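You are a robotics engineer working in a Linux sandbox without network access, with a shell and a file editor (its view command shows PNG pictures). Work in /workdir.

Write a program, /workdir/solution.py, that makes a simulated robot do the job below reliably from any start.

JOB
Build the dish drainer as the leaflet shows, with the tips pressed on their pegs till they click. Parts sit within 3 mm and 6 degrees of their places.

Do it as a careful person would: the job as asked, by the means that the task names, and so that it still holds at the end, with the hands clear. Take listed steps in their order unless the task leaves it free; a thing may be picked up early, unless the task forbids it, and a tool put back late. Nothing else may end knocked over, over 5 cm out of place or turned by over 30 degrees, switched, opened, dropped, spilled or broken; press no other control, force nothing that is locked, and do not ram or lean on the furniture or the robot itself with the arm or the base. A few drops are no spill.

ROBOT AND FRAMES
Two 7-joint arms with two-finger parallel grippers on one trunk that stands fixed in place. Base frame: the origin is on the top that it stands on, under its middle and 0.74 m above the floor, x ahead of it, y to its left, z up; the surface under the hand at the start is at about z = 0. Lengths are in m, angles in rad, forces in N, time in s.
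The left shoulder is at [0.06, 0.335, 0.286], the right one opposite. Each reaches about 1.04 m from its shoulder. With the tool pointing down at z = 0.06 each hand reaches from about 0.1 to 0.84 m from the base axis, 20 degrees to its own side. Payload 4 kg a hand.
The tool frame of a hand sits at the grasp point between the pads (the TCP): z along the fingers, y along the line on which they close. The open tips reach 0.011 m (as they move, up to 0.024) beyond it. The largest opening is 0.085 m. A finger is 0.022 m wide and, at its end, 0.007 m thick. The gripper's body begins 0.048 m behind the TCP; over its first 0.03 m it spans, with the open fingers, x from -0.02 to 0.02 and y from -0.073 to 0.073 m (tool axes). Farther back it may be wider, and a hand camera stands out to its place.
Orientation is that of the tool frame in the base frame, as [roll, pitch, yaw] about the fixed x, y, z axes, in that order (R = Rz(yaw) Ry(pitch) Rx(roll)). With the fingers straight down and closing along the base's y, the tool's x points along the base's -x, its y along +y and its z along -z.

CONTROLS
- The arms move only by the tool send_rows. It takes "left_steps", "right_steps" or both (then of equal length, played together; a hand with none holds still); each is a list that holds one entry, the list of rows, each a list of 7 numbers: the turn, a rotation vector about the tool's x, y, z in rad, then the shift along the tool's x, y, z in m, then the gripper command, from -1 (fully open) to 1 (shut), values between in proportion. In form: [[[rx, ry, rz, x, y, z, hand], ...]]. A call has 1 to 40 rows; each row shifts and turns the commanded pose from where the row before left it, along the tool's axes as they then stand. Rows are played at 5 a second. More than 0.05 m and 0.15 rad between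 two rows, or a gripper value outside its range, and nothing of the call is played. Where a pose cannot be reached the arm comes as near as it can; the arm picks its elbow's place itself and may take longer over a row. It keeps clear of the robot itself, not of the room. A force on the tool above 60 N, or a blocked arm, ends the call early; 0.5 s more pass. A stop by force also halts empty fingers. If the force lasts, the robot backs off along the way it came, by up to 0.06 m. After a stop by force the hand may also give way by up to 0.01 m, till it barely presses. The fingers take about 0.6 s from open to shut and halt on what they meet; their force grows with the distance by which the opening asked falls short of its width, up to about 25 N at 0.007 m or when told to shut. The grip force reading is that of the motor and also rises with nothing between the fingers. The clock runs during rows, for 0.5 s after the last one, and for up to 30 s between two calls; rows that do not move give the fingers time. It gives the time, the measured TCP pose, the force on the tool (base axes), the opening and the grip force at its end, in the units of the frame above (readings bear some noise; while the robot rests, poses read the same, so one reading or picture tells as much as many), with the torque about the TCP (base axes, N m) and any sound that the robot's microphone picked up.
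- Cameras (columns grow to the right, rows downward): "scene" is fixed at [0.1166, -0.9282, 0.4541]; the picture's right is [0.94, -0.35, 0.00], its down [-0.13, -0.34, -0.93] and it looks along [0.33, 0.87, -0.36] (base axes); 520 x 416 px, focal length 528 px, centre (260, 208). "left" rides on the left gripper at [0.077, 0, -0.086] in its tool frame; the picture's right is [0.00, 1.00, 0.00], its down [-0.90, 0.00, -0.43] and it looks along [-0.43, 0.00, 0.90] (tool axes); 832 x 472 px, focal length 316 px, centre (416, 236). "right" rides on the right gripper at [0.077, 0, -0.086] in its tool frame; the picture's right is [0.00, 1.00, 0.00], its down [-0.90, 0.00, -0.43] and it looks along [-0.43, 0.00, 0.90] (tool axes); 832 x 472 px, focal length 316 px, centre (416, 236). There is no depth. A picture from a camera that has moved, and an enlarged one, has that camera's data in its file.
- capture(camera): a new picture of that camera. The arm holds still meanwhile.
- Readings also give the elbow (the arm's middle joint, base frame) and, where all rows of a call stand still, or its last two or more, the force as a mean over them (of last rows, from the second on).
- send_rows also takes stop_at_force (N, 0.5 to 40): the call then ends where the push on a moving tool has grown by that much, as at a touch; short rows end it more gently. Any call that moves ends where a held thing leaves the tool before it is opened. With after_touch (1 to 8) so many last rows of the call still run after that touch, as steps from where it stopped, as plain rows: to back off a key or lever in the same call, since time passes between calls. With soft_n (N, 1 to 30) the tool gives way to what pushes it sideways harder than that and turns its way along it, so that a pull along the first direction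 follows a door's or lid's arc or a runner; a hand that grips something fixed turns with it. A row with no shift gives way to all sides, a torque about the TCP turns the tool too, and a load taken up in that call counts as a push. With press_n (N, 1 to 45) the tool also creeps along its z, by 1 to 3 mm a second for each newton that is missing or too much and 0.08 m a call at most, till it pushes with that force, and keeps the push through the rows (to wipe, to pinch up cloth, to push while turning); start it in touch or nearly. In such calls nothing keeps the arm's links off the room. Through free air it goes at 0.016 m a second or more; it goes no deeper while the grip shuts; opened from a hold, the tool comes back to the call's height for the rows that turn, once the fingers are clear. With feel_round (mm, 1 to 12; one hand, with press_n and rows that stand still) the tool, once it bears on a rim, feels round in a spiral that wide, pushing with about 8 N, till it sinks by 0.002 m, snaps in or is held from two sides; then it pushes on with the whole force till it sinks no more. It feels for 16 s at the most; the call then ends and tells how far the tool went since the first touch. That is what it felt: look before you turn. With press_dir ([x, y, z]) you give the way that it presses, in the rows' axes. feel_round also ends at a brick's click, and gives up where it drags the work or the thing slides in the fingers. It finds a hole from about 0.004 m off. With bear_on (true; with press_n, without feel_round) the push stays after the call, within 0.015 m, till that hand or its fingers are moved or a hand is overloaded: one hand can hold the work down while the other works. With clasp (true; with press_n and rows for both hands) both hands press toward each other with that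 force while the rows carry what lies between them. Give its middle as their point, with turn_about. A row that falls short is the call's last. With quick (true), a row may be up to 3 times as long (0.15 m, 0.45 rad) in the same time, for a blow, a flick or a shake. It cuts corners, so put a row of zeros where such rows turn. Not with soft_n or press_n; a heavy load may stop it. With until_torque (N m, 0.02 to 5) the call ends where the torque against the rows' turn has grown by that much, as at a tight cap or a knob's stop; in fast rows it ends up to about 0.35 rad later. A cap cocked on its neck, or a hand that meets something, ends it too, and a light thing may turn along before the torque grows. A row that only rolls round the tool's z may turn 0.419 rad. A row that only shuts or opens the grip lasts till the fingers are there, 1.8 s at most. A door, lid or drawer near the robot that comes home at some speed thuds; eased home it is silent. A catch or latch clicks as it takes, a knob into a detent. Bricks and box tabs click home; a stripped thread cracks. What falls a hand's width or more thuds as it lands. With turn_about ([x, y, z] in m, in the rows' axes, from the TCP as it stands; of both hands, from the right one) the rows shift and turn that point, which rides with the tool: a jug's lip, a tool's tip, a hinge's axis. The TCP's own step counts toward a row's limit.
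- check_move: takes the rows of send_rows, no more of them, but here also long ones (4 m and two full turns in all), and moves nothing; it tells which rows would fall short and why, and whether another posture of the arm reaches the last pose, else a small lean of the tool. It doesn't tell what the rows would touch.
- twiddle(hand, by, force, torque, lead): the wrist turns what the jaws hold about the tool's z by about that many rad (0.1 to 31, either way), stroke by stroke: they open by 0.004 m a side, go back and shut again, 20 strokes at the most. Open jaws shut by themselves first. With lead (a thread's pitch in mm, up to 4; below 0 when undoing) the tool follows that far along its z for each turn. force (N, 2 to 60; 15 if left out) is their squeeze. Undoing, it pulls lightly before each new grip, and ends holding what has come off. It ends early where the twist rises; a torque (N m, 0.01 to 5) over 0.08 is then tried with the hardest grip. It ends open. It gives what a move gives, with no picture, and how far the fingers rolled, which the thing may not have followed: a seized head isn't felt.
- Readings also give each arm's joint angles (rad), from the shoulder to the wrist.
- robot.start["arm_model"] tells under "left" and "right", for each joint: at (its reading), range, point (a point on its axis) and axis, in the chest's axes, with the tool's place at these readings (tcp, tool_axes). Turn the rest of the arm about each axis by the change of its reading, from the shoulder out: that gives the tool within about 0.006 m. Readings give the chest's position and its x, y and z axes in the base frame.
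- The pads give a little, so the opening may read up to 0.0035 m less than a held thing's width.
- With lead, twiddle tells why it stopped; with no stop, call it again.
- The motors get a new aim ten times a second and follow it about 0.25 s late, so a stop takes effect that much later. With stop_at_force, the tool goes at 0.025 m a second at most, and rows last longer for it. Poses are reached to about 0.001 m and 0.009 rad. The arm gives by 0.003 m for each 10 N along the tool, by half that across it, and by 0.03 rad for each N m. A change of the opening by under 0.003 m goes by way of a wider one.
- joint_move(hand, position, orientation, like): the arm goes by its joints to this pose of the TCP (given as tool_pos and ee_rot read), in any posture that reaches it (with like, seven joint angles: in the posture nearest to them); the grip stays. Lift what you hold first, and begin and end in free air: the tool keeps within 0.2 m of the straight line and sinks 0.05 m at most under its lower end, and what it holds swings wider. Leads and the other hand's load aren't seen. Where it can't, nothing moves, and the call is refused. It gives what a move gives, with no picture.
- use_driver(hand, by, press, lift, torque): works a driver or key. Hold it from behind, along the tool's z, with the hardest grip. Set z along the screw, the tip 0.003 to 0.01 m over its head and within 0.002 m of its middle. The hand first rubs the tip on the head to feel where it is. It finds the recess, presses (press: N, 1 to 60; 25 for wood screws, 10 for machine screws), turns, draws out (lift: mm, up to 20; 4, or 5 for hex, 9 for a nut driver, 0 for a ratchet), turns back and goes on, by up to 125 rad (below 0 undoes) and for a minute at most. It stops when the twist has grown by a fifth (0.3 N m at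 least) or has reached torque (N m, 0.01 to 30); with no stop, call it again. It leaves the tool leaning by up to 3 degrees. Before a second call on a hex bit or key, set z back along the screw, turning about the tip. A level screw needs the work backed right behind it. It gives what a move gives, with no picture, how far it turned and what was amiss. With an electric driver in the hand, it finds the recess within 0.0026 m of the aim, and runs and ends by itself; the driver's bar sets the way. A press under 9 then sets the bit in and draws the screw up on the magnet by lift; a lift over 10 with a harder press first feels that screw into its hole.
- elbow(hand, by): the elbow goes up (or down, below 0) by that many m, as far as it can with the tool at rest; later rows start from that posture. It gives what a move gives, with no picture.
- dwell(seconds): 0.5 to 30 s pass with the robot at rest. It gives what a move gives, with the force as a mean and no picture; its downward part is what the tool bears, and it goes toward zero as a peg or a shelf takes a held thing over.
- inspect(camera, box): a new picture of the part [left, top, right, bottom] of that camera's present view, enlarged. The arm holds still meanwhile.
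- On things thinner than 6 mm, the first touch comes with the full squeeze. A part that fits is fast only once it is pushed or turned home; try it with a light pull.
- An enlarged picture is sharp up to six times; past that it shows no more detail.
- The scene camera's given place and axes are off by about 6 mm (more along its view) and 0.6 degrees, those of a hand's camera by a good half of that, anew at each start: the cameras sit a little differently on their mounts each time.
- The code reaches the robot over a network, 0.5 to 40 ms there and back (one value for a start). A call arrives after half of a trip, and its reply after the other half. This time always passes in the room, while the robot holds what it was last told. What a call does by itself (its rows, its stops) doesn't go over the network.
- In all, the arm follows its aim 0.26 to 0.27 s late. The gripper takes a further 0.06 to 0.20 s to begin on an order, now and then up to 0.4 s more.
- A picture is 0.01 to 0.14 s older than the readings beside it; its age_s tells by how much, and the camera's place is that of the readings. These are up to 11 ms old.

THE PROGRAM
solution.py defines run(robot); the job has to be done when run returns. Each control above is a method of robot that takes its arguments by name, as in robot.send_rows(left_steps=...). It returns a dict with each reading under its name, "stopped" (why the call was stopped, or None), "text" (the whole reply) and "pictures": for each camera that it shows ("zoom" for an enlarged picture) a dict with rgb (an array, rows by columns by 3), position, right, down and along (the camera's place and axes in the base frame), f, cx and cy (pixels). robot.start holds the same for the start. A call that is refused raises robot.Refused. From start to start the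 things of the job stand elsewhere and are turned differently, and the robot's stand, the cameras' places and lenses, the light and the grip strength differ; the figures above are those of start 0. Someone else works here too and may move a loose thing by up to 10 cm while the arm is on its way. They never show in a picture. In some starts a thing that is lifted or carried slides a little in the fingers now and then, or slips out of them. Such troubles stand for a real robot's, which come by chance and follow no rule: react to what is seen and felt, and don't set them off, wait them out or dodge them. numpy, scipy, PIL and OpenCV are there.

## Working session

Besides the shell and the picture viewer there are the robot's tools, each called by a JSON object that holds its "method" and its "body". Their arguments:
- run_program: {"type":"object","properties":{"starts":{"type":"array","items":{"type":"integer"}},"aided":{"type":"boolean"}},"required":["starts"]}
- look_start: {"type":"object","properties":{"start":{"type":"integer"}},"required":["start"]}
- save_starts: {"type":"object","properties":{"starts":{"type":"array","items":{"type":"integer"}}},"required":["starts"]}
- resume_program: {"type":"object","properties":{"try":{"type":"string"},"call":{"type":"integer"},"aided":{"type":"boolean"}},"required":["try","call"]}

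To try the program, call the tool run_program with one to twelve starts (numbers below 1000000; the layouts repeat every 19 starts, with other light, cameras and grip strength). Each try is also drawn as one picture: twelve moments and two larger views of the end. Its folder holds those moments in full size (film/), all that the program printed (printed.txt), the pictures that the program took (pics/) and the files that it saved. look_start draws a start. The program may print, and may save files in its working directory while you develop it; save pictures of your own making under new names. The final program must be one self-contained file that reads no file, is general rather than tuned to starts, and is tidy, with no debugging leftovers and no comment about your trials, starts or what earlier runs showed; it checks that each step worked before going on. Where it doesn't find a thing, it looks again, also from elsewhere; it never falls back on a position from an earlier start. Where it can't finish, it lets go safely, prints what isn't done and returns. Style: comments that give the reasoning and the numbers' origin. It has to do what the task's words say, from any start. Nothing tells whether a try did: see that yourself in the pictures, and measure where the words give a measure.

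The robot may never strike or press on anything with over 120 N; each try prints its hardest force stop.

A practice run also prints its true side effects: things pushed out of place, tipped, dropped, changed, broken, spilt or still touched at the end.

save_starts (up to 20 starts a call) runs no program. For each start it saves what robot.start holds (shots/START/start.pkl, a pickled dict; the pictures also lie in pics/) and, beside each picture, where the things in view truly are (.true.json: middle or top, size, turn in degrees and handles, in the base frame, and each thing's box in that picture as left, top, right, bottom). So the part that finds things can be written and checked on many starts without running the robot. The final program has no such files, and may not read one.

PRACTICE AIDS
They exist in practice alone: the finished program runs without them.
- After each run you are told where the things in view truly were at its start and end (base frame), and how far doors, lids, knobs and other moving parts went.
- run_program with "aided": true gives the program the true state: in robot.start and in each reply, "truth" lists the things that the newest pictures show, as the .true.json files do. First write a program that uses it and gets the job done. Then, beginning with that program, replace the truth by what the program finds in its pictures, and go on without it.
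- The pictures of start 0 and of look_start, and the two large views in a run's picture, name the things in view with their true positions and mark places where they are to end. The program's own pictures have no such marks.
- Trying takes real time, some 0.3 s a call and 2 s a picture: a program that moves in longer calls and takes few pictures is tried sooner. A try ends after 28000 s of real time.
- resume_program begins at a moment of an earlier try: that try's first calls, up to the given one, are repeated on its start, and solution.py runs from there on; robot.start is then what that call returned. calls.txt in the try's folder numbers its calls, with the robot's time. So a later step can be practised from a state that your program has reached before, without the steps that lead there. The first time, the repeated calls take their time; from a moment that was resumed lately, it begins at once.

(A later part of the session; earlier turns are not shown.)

View /workdir/tmp/a.png

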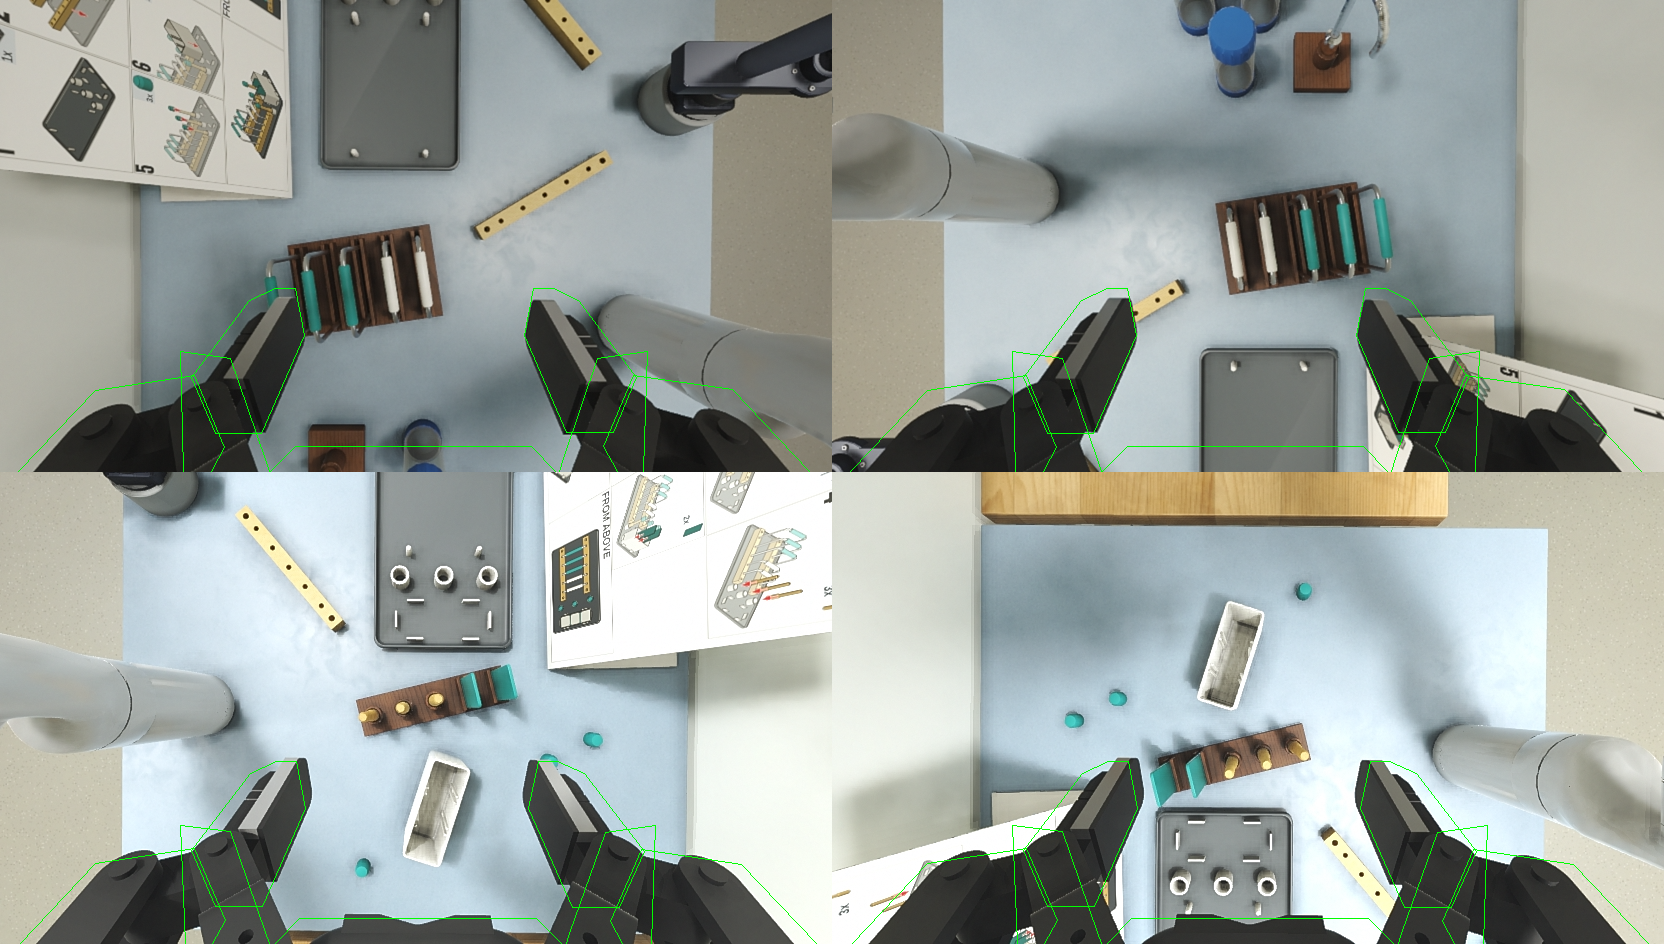

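```bash
cd /workdir; ls; ls dev dev/src runs; cat dev/src/a_shapes.py
```

```text
dev
pics
runs
shots
solution.py
start0
tmp
dev:
base0.py
eng.py
geo_hoop.py
geo_parts.py
geo_tray.py
geo_tray2.py
hooks.py
mont.py
src
tray0.pkl
tray1.pkl
ut.py

dev/src:
a_shapes.py
b_vision.py
d_motion.py

runs:
002_start1
003_start0
004_start0
005_start0
006_start0
007_start13
008_start13
008_start4
"""Builds the dish drainer in the order of its leaflet: rails, hoops, pegs, tips, cup, dividers.

Every thing has a model made of convex solids. Its pose is found by laying the model's outline
on the edges in the hand cameras' pictures. The fits leave under 1 mm of play while a camera sits
some millimetres off its stated place, so each camera is first calibrated on the tray. Each part
is then looked at before it is gripped, measured in the fingers just above its seat, lowered with
a force stop, and looked at again once it is let go.
"""
import functools
import itertools

import cv2
import numpy as np
from scipy.ndimage import gaussian_filter1d, maximum_filter
from scipy.spatial import ConvexHull
from scipy.spatial.transform import Rotation

MM = 0.001
DEG = np.pi / 180
UP = np.array([0.0, 0.0, 1.0])


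class Trouble(Exception):
    """A step did not work; the text says what was seen or felt."""


# ---------------------------------------------------------------------------------------------
# Poses: 4 x 4 matrices, in metres
# ---------------------------------------------------------------------------------------------

def shift(x=0.0, y=0.0, z=0.0):
    pose = np.eye(4)
    pose[:3, 3] = x, y, z
    return pose


def turn(x=0.0, y=0.0, z=0.0):
    """The pose that turns by this rotation vector."""
    pose = np.eye(4)
    pose[:3, :3] = Rotation.from_rotvec([x, y, z]).as_matrix()
    return pose


def inverse(pose):
    result = np.eye(4)
    result[:3, :3] = pose[:3, :3].T
    result[:3, 3] = -pose[:3, :3].T @ pose[:3, 3]
    return result


def apply(pose, points):
    return np.asarray(points) @ pose[:3, :3].T + pose[:3, 3]


def step_of(pose):
    """Shift and rotation vector of a pose, as six numbers."""
    return np.r_[pose[:3, 3], Rotation.from_matrix(pose[:3, :3]).as_rotvec()]


def pose_of(step):
    return shift(*step[:3]) @ turn(*step[3:6])


def heading(pose):
    return np.arctan2(pose[1, 0], pose[0, 0])


def lean(pose):
    """Angle between the pose's z and the vertical."""
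    return np.arccos(np.clip(pose[2, 2], -1, 1))


def distance(a, b):
    return np.linalg.norm(a[:3, 3] - b[:3, 3])


def wrap(angle):
    return (angle + np.pi) % (2 * np.pi) - np.pi


HAND_DOWN = turn(y=np.pi)


# ---------------------------------------------------------------------------------------------
# Shapes. All sizes are in mm, measured in enlarged pictures from calibrated hand cameras.
# ---------------------------------------------------------------------------------------------

class Solid:
    """A convex piece of a thing. `look` names its colour; None is for a piece that is only in
    the way. A "hole" is a flat dark spot on a face that looks along the thing's z."""

    def __init__(self, points_mm, look=None):
        self.points = np.asarray(points_mm, float) * MM
        self.look = look
        self.centre = (self.points.min(0) + self.points.max(0)) / 2
        self.radius = np.linalg.norm(self.points - self.centre, axis=1).max()

    def planes(self):
        return np.unique(ConvexHull(self.points).equations.round(7), axis=0)


def lathe(profile, x=0.0, y=0.0, sides=32):
    """Corners of a round piece; `profile` lists (radius, z)."""
    angles = np.arange(sides) * 2 * np.pi / sides
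    return np.array([[x + r * np.cos(a), y + r * np.sin(a), z] for r, z in profile for a in angles])


def block(half_x, half_y, heights, x=0.0, y=0.0, rounding=0.0):
    """Corners of a box whose upright edges may be rounded."""
    rim = []
    for quarter, (sx, sy) in enumerate([(1, 1), (-1, 1), (-1, -1), (1, -1)]):
        for a in np.linspace(0, np.pi / 2, 5 if rounding else 1) + quarter * np.pi / 2:
            rim.append([x + sx * (half_x - rounding) + rounding * np.cos(a),
                        y + sy * (half_y - rounding) + rounding * np.sin(a)])
    return np.array([[px, py, z] for z in heights for px, py in rim])


def rod(start, end, radius, sides=16):
    """Corners of a cylinder between two points (x, z) of the plane y = 0."""
    (x0, z0), (x1, z1) = start, end
    across = np.array([z0 - z1, 0, x1 - x0]) / np.hypot(x1 - x0, z1 - z0)
    angles = np.arange(sides) * 2 * np.pi / sides
    ring = radius * (np.outer(np.cos(angles), [0, 1, 0]) + np.outer(np.sin(angles), across))
    return np.vstack([ring + [x0, 0, z0], ring + [x1, 0, z1]])


# The tray's x runs from its hoop end to its cup end, as in the leaflet's view from above.
FLOOR = 8.5
RAIL_X, RAIL_Y, PIN_SPAN = -58, 50, 95
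HOOP_PITCH = 36
SOCKET_X, SOCKET_Y = 76, 62
CUP_X = 135
SLOT_Y = 21.3


def tray_shape():
    solids = [Solid(block(175, 100, (FLOOR - 0.5, FLOOR), rounding=14)),
              Solid(block(175, 100, (15.3,), rounding=14), "dark")]
    for s, t in itertools.product((-1, 1), repeat=2):
        pin = lathe([(4, FLOOR), (4, 26), (2, 29)], RAIL_X + s * PIN_SPAN, t * RAIL_Y, 20)
        solids.append(Solid(pin, "white"))
        solids.append(Solid(block(1.45, 11.9, (FLOOR, 20), CUP_X + s * 27.5, t * 40), "white"))
    for s in (-1, 1):
        solids.append(Solid(block(11.9, 1.45, (FLOOR, 20), CUP_X, s * 67.5), "white"))
    for s in (-1, 0, 1):
        solids.append(Solid(lathe([(13.1, FLOOR), (13.1, 29.7)], SOCKET_X, s * SOCKET_Y), "white"))
    return solids


def rail_shape():
    holes = [(3.85, k * HOOP_PITCH) for k in range(-2, 3)] + [(4.65, s * PIN_SPAN) for s in (-1, 1)]
    return ([Solid(block(107, 10.9, (0, 22)), "wood")]
            + [Solid(lathe([(r, 22)], x, sides=24), "hole") for r, x in holes])


def hoop_shape(height, look):
    """6 mm wire with legs 100 mm apart and bends of 14 mm radius, and a sleeve on its top."""
    solids = [Solid(rod((-33, height), (33, height), 6.1, 24), look)]
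    for s in (-1, 1):
        bend = [(s * (36 + 14 * np.cos(a)), height - 14 + 14 * np.sin(a))
                for a in np.linspace(0, np.pi / 2, 4)]
        line = [(s * 50, 0)] + bend[:-1] + [(s * 32, height)]
        solids += [Solid(rod(a, b, 3), "steel") for a, b in zip(line, line[1:])]
    return solids


def leaflet_shape():
    """The card leans back along x; its prop behind it makes a wedge."""
    card = [[x, y, z] for x, z in ((0, 2), (185, 265), (188, 263), (3, 0)) for y in (-210, 210)]
    return [Solid(card, "cup"), Solid(card + [[193, -210, 0], [193, 210, 0]])]


SHAPES = {
    "tray": tray_shape(),
    "rail": rail_shape(),
    "low hoop": hoop_shape(70, "white"),
    "tall hoop": hoop_shape(105, "teal"),
    "peg": [Solid(lathe([(8, 0), (8, 36), (6, 40)]), "wood"),
            Solid(lathe([(6, 30), (6, 97), (4.2, 100)]), "wood")],
    "tip": [Solid(lathe([(10.45, 0), (10.45, 15.3), (8, 20)], sides=40), "teal")],
    "cup": [Solid(block(65, 25, (0, 79.5), rounding=6), "cup"),
            Solid(block(62, 22, (79.5,), rounding=4), "hole")],
    "divider": [Solid(block(21, 46, (-1.8, 1.8), y=46, rounding=4)[:, [0, 2, 1]], "teal")],
    "hoop holder": [Solid(block(68, 105, (0, 8)), "brown"), Solid(block(60, 92, (8, 30)))],
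    "peg holder": [Solid(block(28, 110, (0, 8)), "brown"), Solid(block(14, 102, (8, 30)))],
    "leaflet": leaflet_shape(),
}
HOLDER_FLOOR = 8


def finger_reach(opening):
    """How far the fingertips stand out past the TCP: they swing on links of 57 mm."""
    return (np.sqrt(57 ** 2 - (opening / MM / 2 - 5) ** 2) - 35.3) * MM


@functools.lru_cache(maxsize=None)
def finger_shape(opening_mm):
    """The two fingers with their links, and the palm, in the tool frame."""
    inner, end = opening_mm / 2, finger_reach(opening_mm * MM) / MM
    elbow = -66 - 0.28 * opening_mm
    outlines = [(11, [(inner, end), (inner + 7, end), (inner + 13, end - 7),
                      (inner + 13, end - 38), (inner, end - 38)]),
                (19.5, [(inner, end - 40), (inner + 13, end - 38), (20, -82), (6, -82)]),
                (14, [(inner + 10, end - 40), (inner + 30, end - 44), (68, elbow + 4),
                      (60, elbow - 6), (inner + 10, end - 54)])]
    solids = [Solid([[x, s * y, z] for x in (-half, half) for y, z in outline])
              for half, outline in outlines for s in (-1, 1)]
    palm = [[x, s * y, z] for s in (-1, 1) for w, y, z in ((16, 22, -50), (20, 42, -85))
            for x in (-w, w)]
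    return solids + [Solid(palm)]


# The rest of the hand: its body, the camera, the box opposite, the wrist's housing and the wrist.
HAND_SHAPE = [Solid(lathe([(40, -85), (40, -150)], sides=12)),
              Solid(block(22, 17, (-84, -118), x=78)),
              Solid(block(13, 17, (-82, -120), x=-43)),
              Solid(block(25, 46, (-142, -167), x=56)),
              Solid(lathe([(42, -150), (48, -340)], sides=12))]


class Thing:
    """Something on the table, with its pose as last seen."""

    def __init__(self, kind, pose, shape=None):
        self.kind = kind
        self.pose = pose
        self.shape = shape or SHAPES[kind]

    def corners(self):
        return apply(self.pose, np.vstack([solid.points for solid in self.shape]))

    def middle(self):
        corners = self.corners()
        return (corners.min(0) + corners.max(0)) / 2
```

```bash
cd /workdir; cat dev/src/b_vision.py
```

```text
# ---------------------------------------------------------------------------------------------
# Seeing
# ---------------------------------------------------------------------------------------------

# For each look, the mix of red, green and blue that drops where one leaves such a thing. A drop
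# in such a mix keeps its place under any colour cast. Steel mirrors all; any change counts there.
EDGE_MIX = {"white": (0.5, 0.4, 0.1), "wood": (0.8, 0.2, -1.0), "teal": (-1.0, 0.7, 0.3),
            "hole": (-0.5, -0.5, 0.0), "dark": (-0.3, -0.3, -0.4), "cup": (1.0, 0.2, -0.8),
            "brown": (0.3, -0.4, -0.6), "steel": None}
WEAK_EDGE = 3.0  # grey levels a pixel; the cameras' grain stays below this after smoothing


class Lens:
    """How a hand camera differs from its stated place and focal length."""

    def __init__(self):
        self.offset = np.eye(4)
        self.scale = 1.0


class View:
    """A picture from a hand camera, with the pose that the hand had."""

    def __init__(self, picture, lens, tool, opening):
        self.rgb = picture["rgb"].astype(np.float32)
        self.size = np.array(self.rgb.shape[1::-1])
        self.stated = stated_camera(picture)
        self.stated_focal = picture["f"]
        self.centre = np.array([picture["cx"], picture["cy"]]) - 0.5
        self.lens = lens
        self.tool = tool
        self.fingers = Thing("fingers", tool, finger_shape(round(opening / MM)))
        self.slopes = {}

    @property
    def camera(self):
        return self.stated @ self.lens.offset

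    @property
    def focal(self):
        return self.stated_focal * self.lens.scale

    def project(self, points):
        """Pixels of points in the base frame. What is behind the camera lands far outside."""
        local = apply(inverse(self.camera), points)
        return local[..., :2] / np.maximum(local[..., 2:], 5 * MM) * self.focal + self.centre

    def shows(self, pixels, border=3):
        return ((pixels >= border) & (pixels <= self.size - 1 - border)).all(-1)

    def pixel_size(self, point):
        """The width in m that one pixel covers at this point."""
        return max(apply(inverse(self.camera), point)[2], 0.03) / self.focal

    def colours(self, pixels):
        pixels = pixels.astype(np.float32)
        return cv2.remap(self.rgb, pixels[..., 0], pixels[..., 1], cv2.INTER_LINEAR,
                         borderMode=cv2.BORDER_REPLICATE)


def stated_camera(picture):
    left, _, right = np.linalg.svd(np.array([picture[k] for k in ("right", "down", "along")]).T)
    pose = shift(*picture["position"])
    pose[:3, :3] = left @ right
    return pose


class Shadow:
    """The convex patch that one solid covers in a view."""

    def __init__(self, view, solid, pose):
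        self.solid, self.pose = solid, pose
        points = apply(pose, solid.points)
        pixels = view.project(points)
        order = cv2.convexHull(pixels.astype(np.float32), returnPoints=False).ravel()
        self.points, self.pixels = points[order], pixels[order]
        sides = np.roll(self.pixels, -1, 0) - self.pixels
        self.lengths = np.maximum(np.hypot(*sides.T), 1e-6)
        self.normals = np.c_[sides[:, 1], -sides[:, 0]] / self.lengths[:, None]
        self.low, self.high = self.pixels.min(0), self.pixels.max(0)

    def rim(self, spacing):
        """Points round the patch's rim, `spacing` pixels apart, and their outward normals."""
        ends = np.r_[0, np.cumsum(self.lengths)]
        along = np.arange(spacing / 2, ends[-1], spacing)
        side = np.searchsorted(ends, along, "right") - 1
        part = ((along - ends[side]) / self.lengths[side])[:, None]
        points = self.points[side] * (1 - part) + np.roll(self.points, -1, 0)[side] * part
        return points, self.normals[side]

    def covers(self, pixels, margin):
        offsets = (self.pixels * self.normals).sum(1)
        return (pixels @ self.normals.T - offsets).max(1) < margin

    def in_front_of(self, eye, points):
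        """Whether the rays from the eye enter this solid before they reach their points."""
        to_solid = inverse(self.pose)
        eye, points = apply(to_solid, eye), apply(to_solid, points)
        planes = self.solid.planes
        height = planes[:, :3] @ eye + planes[:, 3]
        facing = height > 0
        closing = np.maximum((eye - points) @ planes[facing, :3].T, 1e-9)
        share = height[facing] / closing
        entry = np.where(share < 2, share, 0).max(1, initial=0)
        return (1 - entry) * np.linalg.norm(points - eye, axis=1) > 0.7 * MM


def shadows(view, things):
    return [Shadow(view, solid, thing.pose) for thing in things for solid in thing.shape]


def outline(view, thing, cover, spacing):
    """The edges of a thing that should show in a view, by look: {look: (points, normals)}.
    `cover` holds the shadows of what else is there."""
    eye = view.camera[:3, 3]
    own = shadows(view, [thing])
    blockers = [s for s in own + cover if s.solid.look not in ("hole", "dark")]
    found = {}
    for shadow in own:
        look = shadow.solid.look
        if look is None or (shadow.high < 0).any() or (shadow.low > view.size).any():
            continue
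        if look == "hole" and (eye - shadow.points[0]) @ thing.pose[:3, 2] < 0.02:
            continue
        points, normals = shadow.rim(spacing)
        pixels = view.project(points)
        seen = view.shows(pixels)
        for other in blockers:
            if other is shadow or (other.low > shadow.high + 3).any() \
                    or (other.high < shadow.low - 3).any():
                continue
            if other.solid.look == look:  # no edge shows between two pieces of one colour
                seen &= ~other.covers(pixels + 1.5 * normals, 0.5)
            elif not (look == "hole" and other in own):
                near = seen & other.covers(pixels, 2.5)
                if near.any():
                    seen[near] = ~other.in_front_of(eye, points[near])
        if seen.any():
            found.setdefault(look, []).append((points[seen], normals[seen]))
    return {look: tuple(np.vstack(part) for part in zip(*pieces)) for look, pieces in found.items()}


def find_edges(view, look, pixels, normals, reach):
    """Offset along each normal of the best edge within `reach` pixels, and its strength."""
    steps = np.arange(-reach - 2, reach + 2.01, 0.5)
    lines = pixels[:, None] + normals[:, None] * steps[:, None]
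    sideways = normals[:, None, ::-1] * [-1, 1]
    profile = sum(view.colours(lines + k * sideways) for k in (-1, 0, 1)) / 3
    slope = 2 * gaussian_filter1d(profile, 1.4, axis=1, order=1)
    mix = EDGE_MIX[look]
    slope = np.linalg.norm(slope, axis=2) * 0.6 if mix is None else -slope @ np.array(mix)
    peaks = np.zeros_like(slope)
    inner = slope[:, 1:-1]
    peaks[:, 1:-1] = np.where((inner >= slope[:, :-2]) & (inner > slope[:, 2:]), inner, 0)
    # The root keeps a strong edge further off from outvoting a fair one close by.
    best = (np.sqrt(np.maximum(peaks, 0)) * np.exp(-0.5 * (steps / reach) ** 2)).argmax(1)
    best, rows = best.clip(1, len(steps) - 2), np.arange(len(pixels))
    before, at, after = slope[rows, best - 1], slope[rows, best], slope[rows, best + 1]
    between = ((before - after) / np.minimum(before - 2 * at + after, -1e-6)).clip(-1, 1)
    return steps[best] + 0.25 * between, peaks[rows, best]


def measure(view, thing, cover, reach):
    """Compares a thing's outline with the picture. Gives the outline's points; for each, how far
    (m, across the view) it should move, and along which direction in space; and whether an edge
    was found there at all."""
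    size = view.pixel_size(thing.middle())
    camera = view.camera
    parts = [(np.zeros((0, 3)), np.zeros(0), np.zeros((0, 3)), np.zeros(0, bool))]
    spacing = np.clip(1.2 * MM / size, 2, 6)
    for look, (points, normals) in outline(view, thing, cover, spacing).items():
        pixels = view.project(points)
        offset, strength = find_edges(view, look, pixels, normals, max(2.0, reach / size))
        depth = apply(inverse(camera), points)[:, 2]
        slant = ((pixels - view.centre) * normals).sum(1) / view.focal
        parts.append((points, offset * depth / view.focal,
                      np.c_[normals, -slant] @ camera[:3, :3].T, strength > WEAK_EDGE))
    return [np.concatenate(column) for column in zip(*parts)]


def robust_step(slopes, wanted, noise, drift, spread):
    """Least squares in which stray edges count little. `drift` is how far the unknowns are from
    what was believed before, `spread` how far they can be expected to be."""
    step = np.zeros(len(spread))
    for _ in range(8):
        misfit = wanted - slopes @ step
        scale = np.maximum(noise, 1.5 * np.median(np.abs(misfit)))
        # Neighbouring edge points share their errors; some eight of them count as one.
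        weight = 1 / (1 + (misfit / scale) ** 2) ** 2 / scale ** 2 / 8
        normal = slopes.T @ (slopes * weight[:, None]) + np.diag(spread ** -2.0)
        step = np.linalg.solve(normal, slopes.T @ (weight * wanted) - drift / spread ** 2)
    return step


def motion_slopes(frame, points, directions):
    """How a small shift and turn in `frame` moves the points along their directions."""
    local, along = apply(inverse(frame), points), directions @ frame[:3, :3]
    return np.c_[along, np.cross(local, along)]


def spread_of(x=0.0, y=0.0, z=0.0, roll=0.0, pitch=0.0, yaw=0.0):
    """Expected doubt about a pose, given in mm and degrees; what is left out is taken as known."""
    return np.maximum(np.r_[np.array([x, y, z]) * MM, np.array([roll, pitch, yaw]) * DEG], 1e-7)


def fit(thing, views, others, spread, reach=4 * MM, frame=None):
    """Moves a copy of the thing till its outline lies on the edges in the views. `spread` is in
    the axes of `frame` (the thing's own if left out). Gives the pose, the share of the outline
    that has an edge on it, and the outline's visible length in m."""
    frame = thing.pose if frame is None else frame
    in_frame = inverse(frame) @ thing.pose
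    trial = Thing(thing.kind, thing.pose, thing.shape)
    others = [other for other in others if other is not thing]
    covers = [shadows(view, others + [view.fingers]) for view in views]
    sizes = [view.pixel_size(thing.middle()) for view in views]
    moved = np.eye(4)
    for share in (1, 1, 0.6, 0.35, 0.2, 0.1, 0.1):
        results = [measure(view, trial, cover, reach * share) for view, cover in zip(views, covers)]
        pixel = np.concatenate([np.full(len(r[0]), size) for r, size in zip(results, sizes)])
        points, wanted, directions, found = [np.concatenate(c) for c in zip(*results)]
        if found.sum() < 8:
            return thing.pose, 0.0, 0.0
        slopes = motion_slopes(frame @ moved, points, directions)
        noise = np.maximum(0.6 * pixel[found], 0.12 * MM)
        step = robust_step(slopes[found], wanted[found], noise, step_of(moved), spread)
        moved = moved @ pose_of(step)
        trial.pose = frame @ moved @ in_frame
    on_edge = found & (np.abs(wanted - slopes @ step) < np.maximum(pixel, 0.4 * MM))
    length = np.clip(1.2 * MM, 2 * pixel, 6 * pixel)
    return trial.pose, (on_edge @ length) / length.sum(), length.sum()


def calibrate(lens, tray, views, others):
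    """Finds the camera's true mount and focal length, and the tray's pose, as those with which
    the tray fits all views at once. Gives the share of the outline that then lies on edges."""
    # The mount is off by about 4 mm (more along the view) and 0.4 degrees, the lens by 0.5 %.
    spread = np.r_[spread_of(20, 20, 0.5, yaw=5), spread_of(5, 5, 8, 0.6, 0.6, 0.6), 0.008]
    first = tray.pose
    for reach in np.array([8, 8, 5, 3, 2, 1, 0.7, 0.7]) * MM:
        rows = []
        for view in views:
            cover = shadows(view, others + [view.fingers])
            points, wanted, directions, found = measure(view, tray, cover, reach)
            camera = view.camera
            across = (apply(inverse(camera), points) * (directions @ camera[:3, :3]))[:, :2].sum(1)
            slopes = np.c_[motion_slopes(tray.pose, points, directions),
                           -motion_slopes(camera, points, directions), across]
            rows.append((slopes, wanted, found, np.full(len(found), view.pixel_size(tray.middle()))))
        slopes, wanted, found, pixel = [np.concatenate(column) for column in zip(*rows)]
        if found.sum() < 100:
            return 0.0
        drift = np.r_[step_of(inverse(first) @ tray.pose), step_of(lens.offset), lens.scale - 1]
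        step = robust_step(slopes[found], wanted[found], 0.5 * pixel[found], drift, spread)
        tray.pose = tray.pose @ pose_of(step[:6])
        lens.offset = lens.offset @ pose_of(step[6:12])
        lens.scale *= 1 + step[12]
    return np.mean(found & (np.abs(wanted - slopes @ step) < np.maximum(pixel, 0.4 * MM)))
```

```bash
cd /workdir; cat dev/src/d_motion.py; cat dev/hooks.py; cat dev/ut.py; tail -50 solution.py
```

```text
# ---------------------------------------------------------------------------------------------
# Moving
# ---------------------------------------------------------------------------------------------

UPPER_ARM, FOREARM, WRIST_TO_TCP = 0.421, 0.314, 0.310  # from the robot's arm model
FULL_OPENING = 0.085
ROWS_A_CALL = 40
STILL = [0.0] * 6


def tool_pose(position, yaw, tilt=(0.0, 0.0)):
    """The tool pointing down, turned by `yaw`, then tilted by a level rotation vector."""
    return shift(*position) @ turn(*tilt) @ turn(z=yaw) @ HAND_DOWN


def yaw_and_tilt(pose):
    axis = np.cross(-UP, pose[:3, 2])
    sine = np.linalg.norm(axis)
    tilt = axis[:2] * np.arctan2(sine, -pose[2, 2]) / max(sine, 1e-9)
    return heading(turn(*-tilt) @ pose @ HAND_DOWN), tilt


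def raised(pose, by):
    return shift(z=by) @ pose


def straight(start, goal, stride, angle_stride=0.1):
    """Poses along the straight way from start to goal, without the start."""
    step = step_of(inverse(start) @ goal)
    count = int(np.ceil(max(np.linalg.norm(step[:3]) / stride,
                            np.linalg.norm(step[3:]) / angle_stride, 1e-6)))
    return [start @ pose_of(step * (k + 1) / count) for k in range(count)]


class Arm:
    """One arm with its gripper and camera. `state` is shared and holds the newest readings."""

    def __init__(self, robot, state, side):
        self.robot, self.state, self.side = robot, state, side
        self.sign = 1 if side == "left" else -1
        chest = np.array(robot.start["chest position"])
        self.shoulder = chest + robot.start["arm_model"][side]["point"][1]
        self.grip_order = -1.0
        self.lens = Lens()
        self.mount = None
        self.full_view = robot.start["pictures"][side]

    # Readings

    def read(self, name):
        return np.array(self.state[f"{self.side}_{name}"])

    @property
    def pose(self):
        pose = shift(*self.read("tool_pos"))
        pose[:3, :3] = Rotation.from_euler("xyz", self.read("ee_rot")).as_matrix()
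        return pose

    @property
    def opening(self):
        return float(self.read("opening"))

    # Posture. With the elbow up the wrist lies in the upright plane through the shoulder, and the
    # last joint reads pi - winding: how far the hand is turned from facing its own shoulder.

    def polar(self, pose):
        """Distance and bearing of the wrist from the shoulder's axis, and the winding."""
        wrist = apply(pose, [0, 0, -WRIST_TO_TCP]) - self.shoulder
        bearing = np.arctan2(wrist[1], wrist[0])
        winding = self.sign * (yaw_and_tilt(pose)[0] - bearing) % (2 * np.pi)
        return np.hypot(*wrist[:2]), bearing, winding

    def posture(self, pose):
        """Joint angles of the elbow-up posture for a pose, or None if it is out of reach."""
        radius, bearing, winding = self.polar(pose)
        height = apply(pose, [0, 0, -WRIST_TO_TCP])[2] - self.shoulder[2]
        span = np.hypot(radius, height)
        # The elbow's end stop leaves 0.243 m between shoulder and wrist; straight, it is 0.735 m.
        if not 0.255 < span < 0.72 or radius < 0.15:
            return None
        elbow = np.arccos((span ** 2 - UPPER_ARM ** 2 - FOREARM ** 2) / (2 * UPPER_ARM * FOREARM))
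        shoulder = (np.pi / 2 - np.arctan2(height, radius)
                    - np.arctan2(FOREARM * np.sin(elbow), UPPER_ARM + FOREARM * np.cos(elbow)))
        forearm = np.r_[np.sin(shoulder + elbow) * np.array([np.cos(bearing), np.sin(bearing)]),
                        np.cos(shoulder + elbow)]
        wrist = np.arccos(np.clip(forearm @ pose[:3, 2], -1, 1))
        return [-self.sign * bearing, shoulder, 0.0, elbow, 0.0, wrist, np.pi - winding]

    def can_take(self, pose):
        """Whether the pose leaves the wrist's joints (ends at 2.04 and 3.05 rad) some room."""
        joints = self.posture(pose)
        return joints is not None and joints[5] < 1.9 and abs(joints[6]) < 2.6

    def swing(self, start, goal):
        """Poses from start to goal that go round the shoulder and keep off the wrist's stop."""
        ends = [np.r_[self.polar(pose), pose[2, 3], yaw_and_tilt(pose)[1]] for pose in (start, goal)]
        if distance(start, self.pose) < 0.3:  # near its stop only the joint tells the winding
            wound = np.pi - self.read("joint angles")[6]
            if abs(wrap(ends[0][2])) < 0.7:
                ends[0][2] = wound + wrap(ends[0][2] - wound)

        def between(share):
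            radius, bearing, winding, height, *tilt = ends[0] + (ends[1] - ends[0]) * share
            pose = tool_pose([0, 0, height], bearing + self.sign * winding, tilt)
            wrist = self.shoulder[:2] + radius * np.array([np.cos(bearing), np.sin(bearing)])
            pose[:2, 3] = wrist + WRIST_TO_TCP * pose[:2, 2]
            return pose

        coarse = [between(share) for share in np.linspace(0, 1, 9)]
        steps = np.array([step_of(inverse(a) @ b) for a, b in zip(coarse, coarse[1:])])
        rows = 8 * max(np.linalg.norm(steps[:, :3], axis=1).max() / 0.045,
                       np.linalg.norm(steps[:, 3:], axis=1).max() / 0.135)
        # Easing in and out spares the grip; the middle rows are then 1.25 times the mean.
        shares = np.linspace(0, 1, int(rows * 1.25) + 2)[1:]
        return [between(0.5 * s + 0.5 * s * s * (3 - 2 * s)) for s in shares]

    # Rows

    def rows(self, poses):
        rows, last = [], self.pose
        for pose in poses:
            step = step_of(inverse(last) @ pose)
            rows.append([float(v) for v in (*step[3:], *step[:3], self.grip_order)])
            last = pose
        return rows

    def send(self, rows, **options):
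        """Plays rows; gives why they were stopped, or None."""
        for first in range(0, len(rows), ROWS_A_CALL):
            steps = {f"{self.side}_steps": [rows[first:first + ROWS_A_CALL]]}
            reply = self.robot.send_rows(**steps, **options)
            self.state.update(reply)
            if reply["stopped"]:
                return reply["stopped"]
        return None

    def follow(self, poses, **options):
        return self.send(self.rows(poses) + [STILL + [self.grip_order]], **options)

    def set_opening(self, width):
        self.grip_order = float(np.clip(1 - 2 * width / FULL_OPENING, -1, 1))
        self.send([STILL + [self.grip_order]] * 2)

    def unfold(self, goal):
        """Goes by the joints to the elbow-up posture of a pose, from whatever posture."""
        angles = Rotation.from_matrix(goal[:3, :3]).as_euler("xyz")
        self.state.update(self.robot.joint_move(
            hand=self.side, position=goal[:3, 3].tolist(), orientation=angles.tolist(),
            like=[float(angle) for angle in self.posture(goal)]))

    # Pictures

    def look(self, points=None):
        """A new view; with points (base frame), enlarged to show just these."""
        picture = None
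        if points is not None:
            local = apply(inverse(self.pose @ self.mount @ self.lens.offset), points)
            pixels = (local[:, :2] / np.maximum(local[:, 2:], 0.02) * self.full_view["f"]
                      + [self.full_view["cx"], self.full_view["cy"]])
            size = np.array(self.full_view["rgb"].shape[1::-1])
            low, high = pixels.min(0).clip(0, size), pixels.max(0).clip(0, size)
            half = np.maximum((high - low) / 2 + 8, size / 10)  # five times at the most
            if (half < 0.42 * size).all():
                middle = np.clip((low + high) / 2, half, size - half)
                box = [int(v) for v in (*(middle - half), *(middle + half))]
                picture = self.robot.inspect(camera=self.side, box=box)["pictures"]["zoom"]
        if picture is None:
            picture = self.robot.capture(camera=self.side)["pictures"][self.side]
        if self.mount is None:
            self.mount = inverse(self.pose) @ stated_camera(picture)
        return View(picture, self.lens, stated_camera(picture) @ inverse(self.mount), self.opening)




# ---- practice only ----
import pickle, time
_look = Arm.look
_count = [0]
_tag = ['']
def _saving_look(self, points=None):
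    v = _look(self, points)
    _count[0] += 1
    v.number = _count[0]
    pickle.dump(dict(side=self.side, jpg=cv2.imencode('.png', v.rgb.astype(np.uint8))[1], stated=v.stated, f=v.stated_focal, centre=v.centre, tool=v.tool, opening=self.opening, offset=self.lens.offset, scale=self.lens.scale, tag=_tag[0]), open(f'v{_count[0]:03d}.pkl', 'wb'))
    return v
Arm.look = _saving_look
np.set_printoptions(suppress=True, precision=4, linewidth=200)
import pickle,numpy as np,glob,cv2
from PIL import Image
def ld(run,n):
    return pickle.load(open(glob.glob(f'/workdir/runs/{run}*/{n}.pkl')[0],'rb'))
def sheet(ims,name,cols=2,scale=1):
    ims=[np.ascontiguousarray(i) for i in ims]
    h=max(i.shape[0] for i in ims); w=max(i.shape[1] for i in ims)
    ims=[np.pad(i,((0,h-i.shape[0]),(0,w-i.shape[1]),(0,0))) for i in ims]
    while len(ims)%cols: ims.append(np.zeros_like(ims[0]))
    im=np.vstack([np.hstack(ims[i:i+cols]) for i in range(0,len(ims),cols)])
    if scale!=1: im=cv2.resize(im,None,fx=scale,fy=scale,interpolation=cv2.INTER_AREA)
    Image.fromarray(im).save(f'/workdir/tmp/{name}.png')
def back(p,uv,z):
    d=p['along']+p['right']*(uv[0]-p['cx'])/p['f']+p['down']*(uv[1]-p['cy'])/p['f']
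    return p['position']+d*(z-p['position'][2])/d[2]
def lib(*parts):
    ns={}
    exec(''.join(open(f).read() for f in sorted(glob.glob('/workdir/dev/src/*.py')) if not parts or f.split('/')[-1][0] in parts),ns)
    return ns
def loadview(ns,path,cal=True):
    d=pickle.load(open(path,'rb')); v=ns['View'].__new__(ns['View'])
    v.rgb=cv2.imdecode(d['jpg'],1).astype(np.float32); v.size=np.array(v.rgb.shape[1::-1]); v.stated=d['stated']; v.stated_focal=d['f']; v.centre=d['centre']
    v.lens=ns['Lens']()
    if cal: v.lens.offset=d['offset']; v.lens.scale=d['scale']
    v.tool=d['tool']; v.fingers=ns['Thing']('fingers',v.tool,ns['finger_shape'](round(d['opening']*1000))); v.slopes={}; v.side=d['side']; v.tag=d['tag']; v.opening=d['opening']
    return v
def overlay(ns,v,things,others=(),fingers=False):
    im=v.rgb.astype(np.uint8).copy()
    for t in things:
        cover=ns['shadows'](v,[o for o in list(things)+list(others) if o is not t]+[v.fingers])
        for look,(P,n) in ns['outline'](v,t,cover,3).items():
            for q in v.project(P): im[int(round(q[1])),int(round(q[0]))]=(255,0,0)
    if fingers:
        for s in ns['shadows'](v,[v.fingers]): cv2.polylines(im,[s.pixels.clip(-5000,5000).astype(np.int32)],True,(0,255,0))
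    return im
            pixels = (local[:, :2] / np.maximum(local[:, 2:], 0.02) * self.full_view["f"]
                      + [self.full_view["cx"], self.full_view["cy"]])
            size = np.array(self.full_view["rgb"].shape[1::-1])
            low, high = pixels.min(0).clip(0, size), pixels.max(0).clip(0, size)
            half = np.maximum((high - low) / 2 + 8, size / 10)  # five times at the most
            if (half < 0.42 * size).all():
                middle = np.clip((low + high) / 2, half, size - half)
                box = [int(v) for v in (*(middle - half), *(middle + half))]
                picture = self.robot.inspect(camera=self.side, box=box)["pictures"]["zoom"]
        if picture is None:
            picture = self.robot.capture(camera=self.side)["pictures"][self.side]
        if self.mount is None:
            self.mount = inverse(self.pose) @ stated_camera(picture)
        return View(picture, self.lens, stated_camera(picture) @ inverse(self.mount), self.opening)




# ---- practice only ----
import pickle, time
_look = Arm.look
_count = [0]
_tag = ['']
def _saving_look(self, points=None):
    v = _look(self, points)
    _count[0] += 1
    v.number = _count[0]
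    pickle.dump(dict(side=self.side, jpg=cv2.imencode('.png', v.rgb.astype(np.uint8))[1], stated=v.stated, f=v.stated_focal, centre=v.centre, tool=v.tool, opening=self.opening, offset=self.lens.offset, scale=self.lens.scale, tag=_tag[0]), open(f'v{_count[0]:03d}.pkl', 'wb'))
    return v
Arm.look = _saving_look
np.set_printoptions(suppress=True, precision=4, linewidth=200)
def run(robot):
    state=dict(robot.start)
    pickle.dump(robot.start.get('truth'),open('truth.pkl','wb'))
    arms=[Arm(robot,state,s) for s in('left','right')]
    def camera_down(pos,yaw,tilt=0):
        p=tool_pose([0,0,0],yaw)@turn(y=0.444-tilt)
        return shift(*(np.array(pos)-apply(p,[0.077,0,-0.086])))@p
    for a in arms:
        a.follow(straight(a.pose,raised(a.pose,0.40-a.pose[2,3]),0.04))
    for a in sorted(arms,key=lambda a:-abs(a.pose[1,3])):
        g=camera_down([0.38,0.27 if a.sign>0 else -0.38,0.47],a.sign*np.pi/2)
        try: a.unfold(g)
        except robot.Refused as e: print('refused',e)
        print(a.side,state['stopped'],a.read('joint angles'),np.round(a.posture(g),2),(a.pose-g)[:3,3])
    for a in arms:
        for y,yaw in ([(0.2,1),(0.27,3)] if a.sign>0 else [(-0.33,-1),(-0.40,-3)]):
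            g=camera_down([0.38,y,0.47],yaw*np.pi/2)
            s=a.follow(a.swing(a.pose,g)); print(a.side,s,a.read('joint angles'),np.round(a.posture(g),2),(a.pose-g)[:3,3])
            a.look()
```

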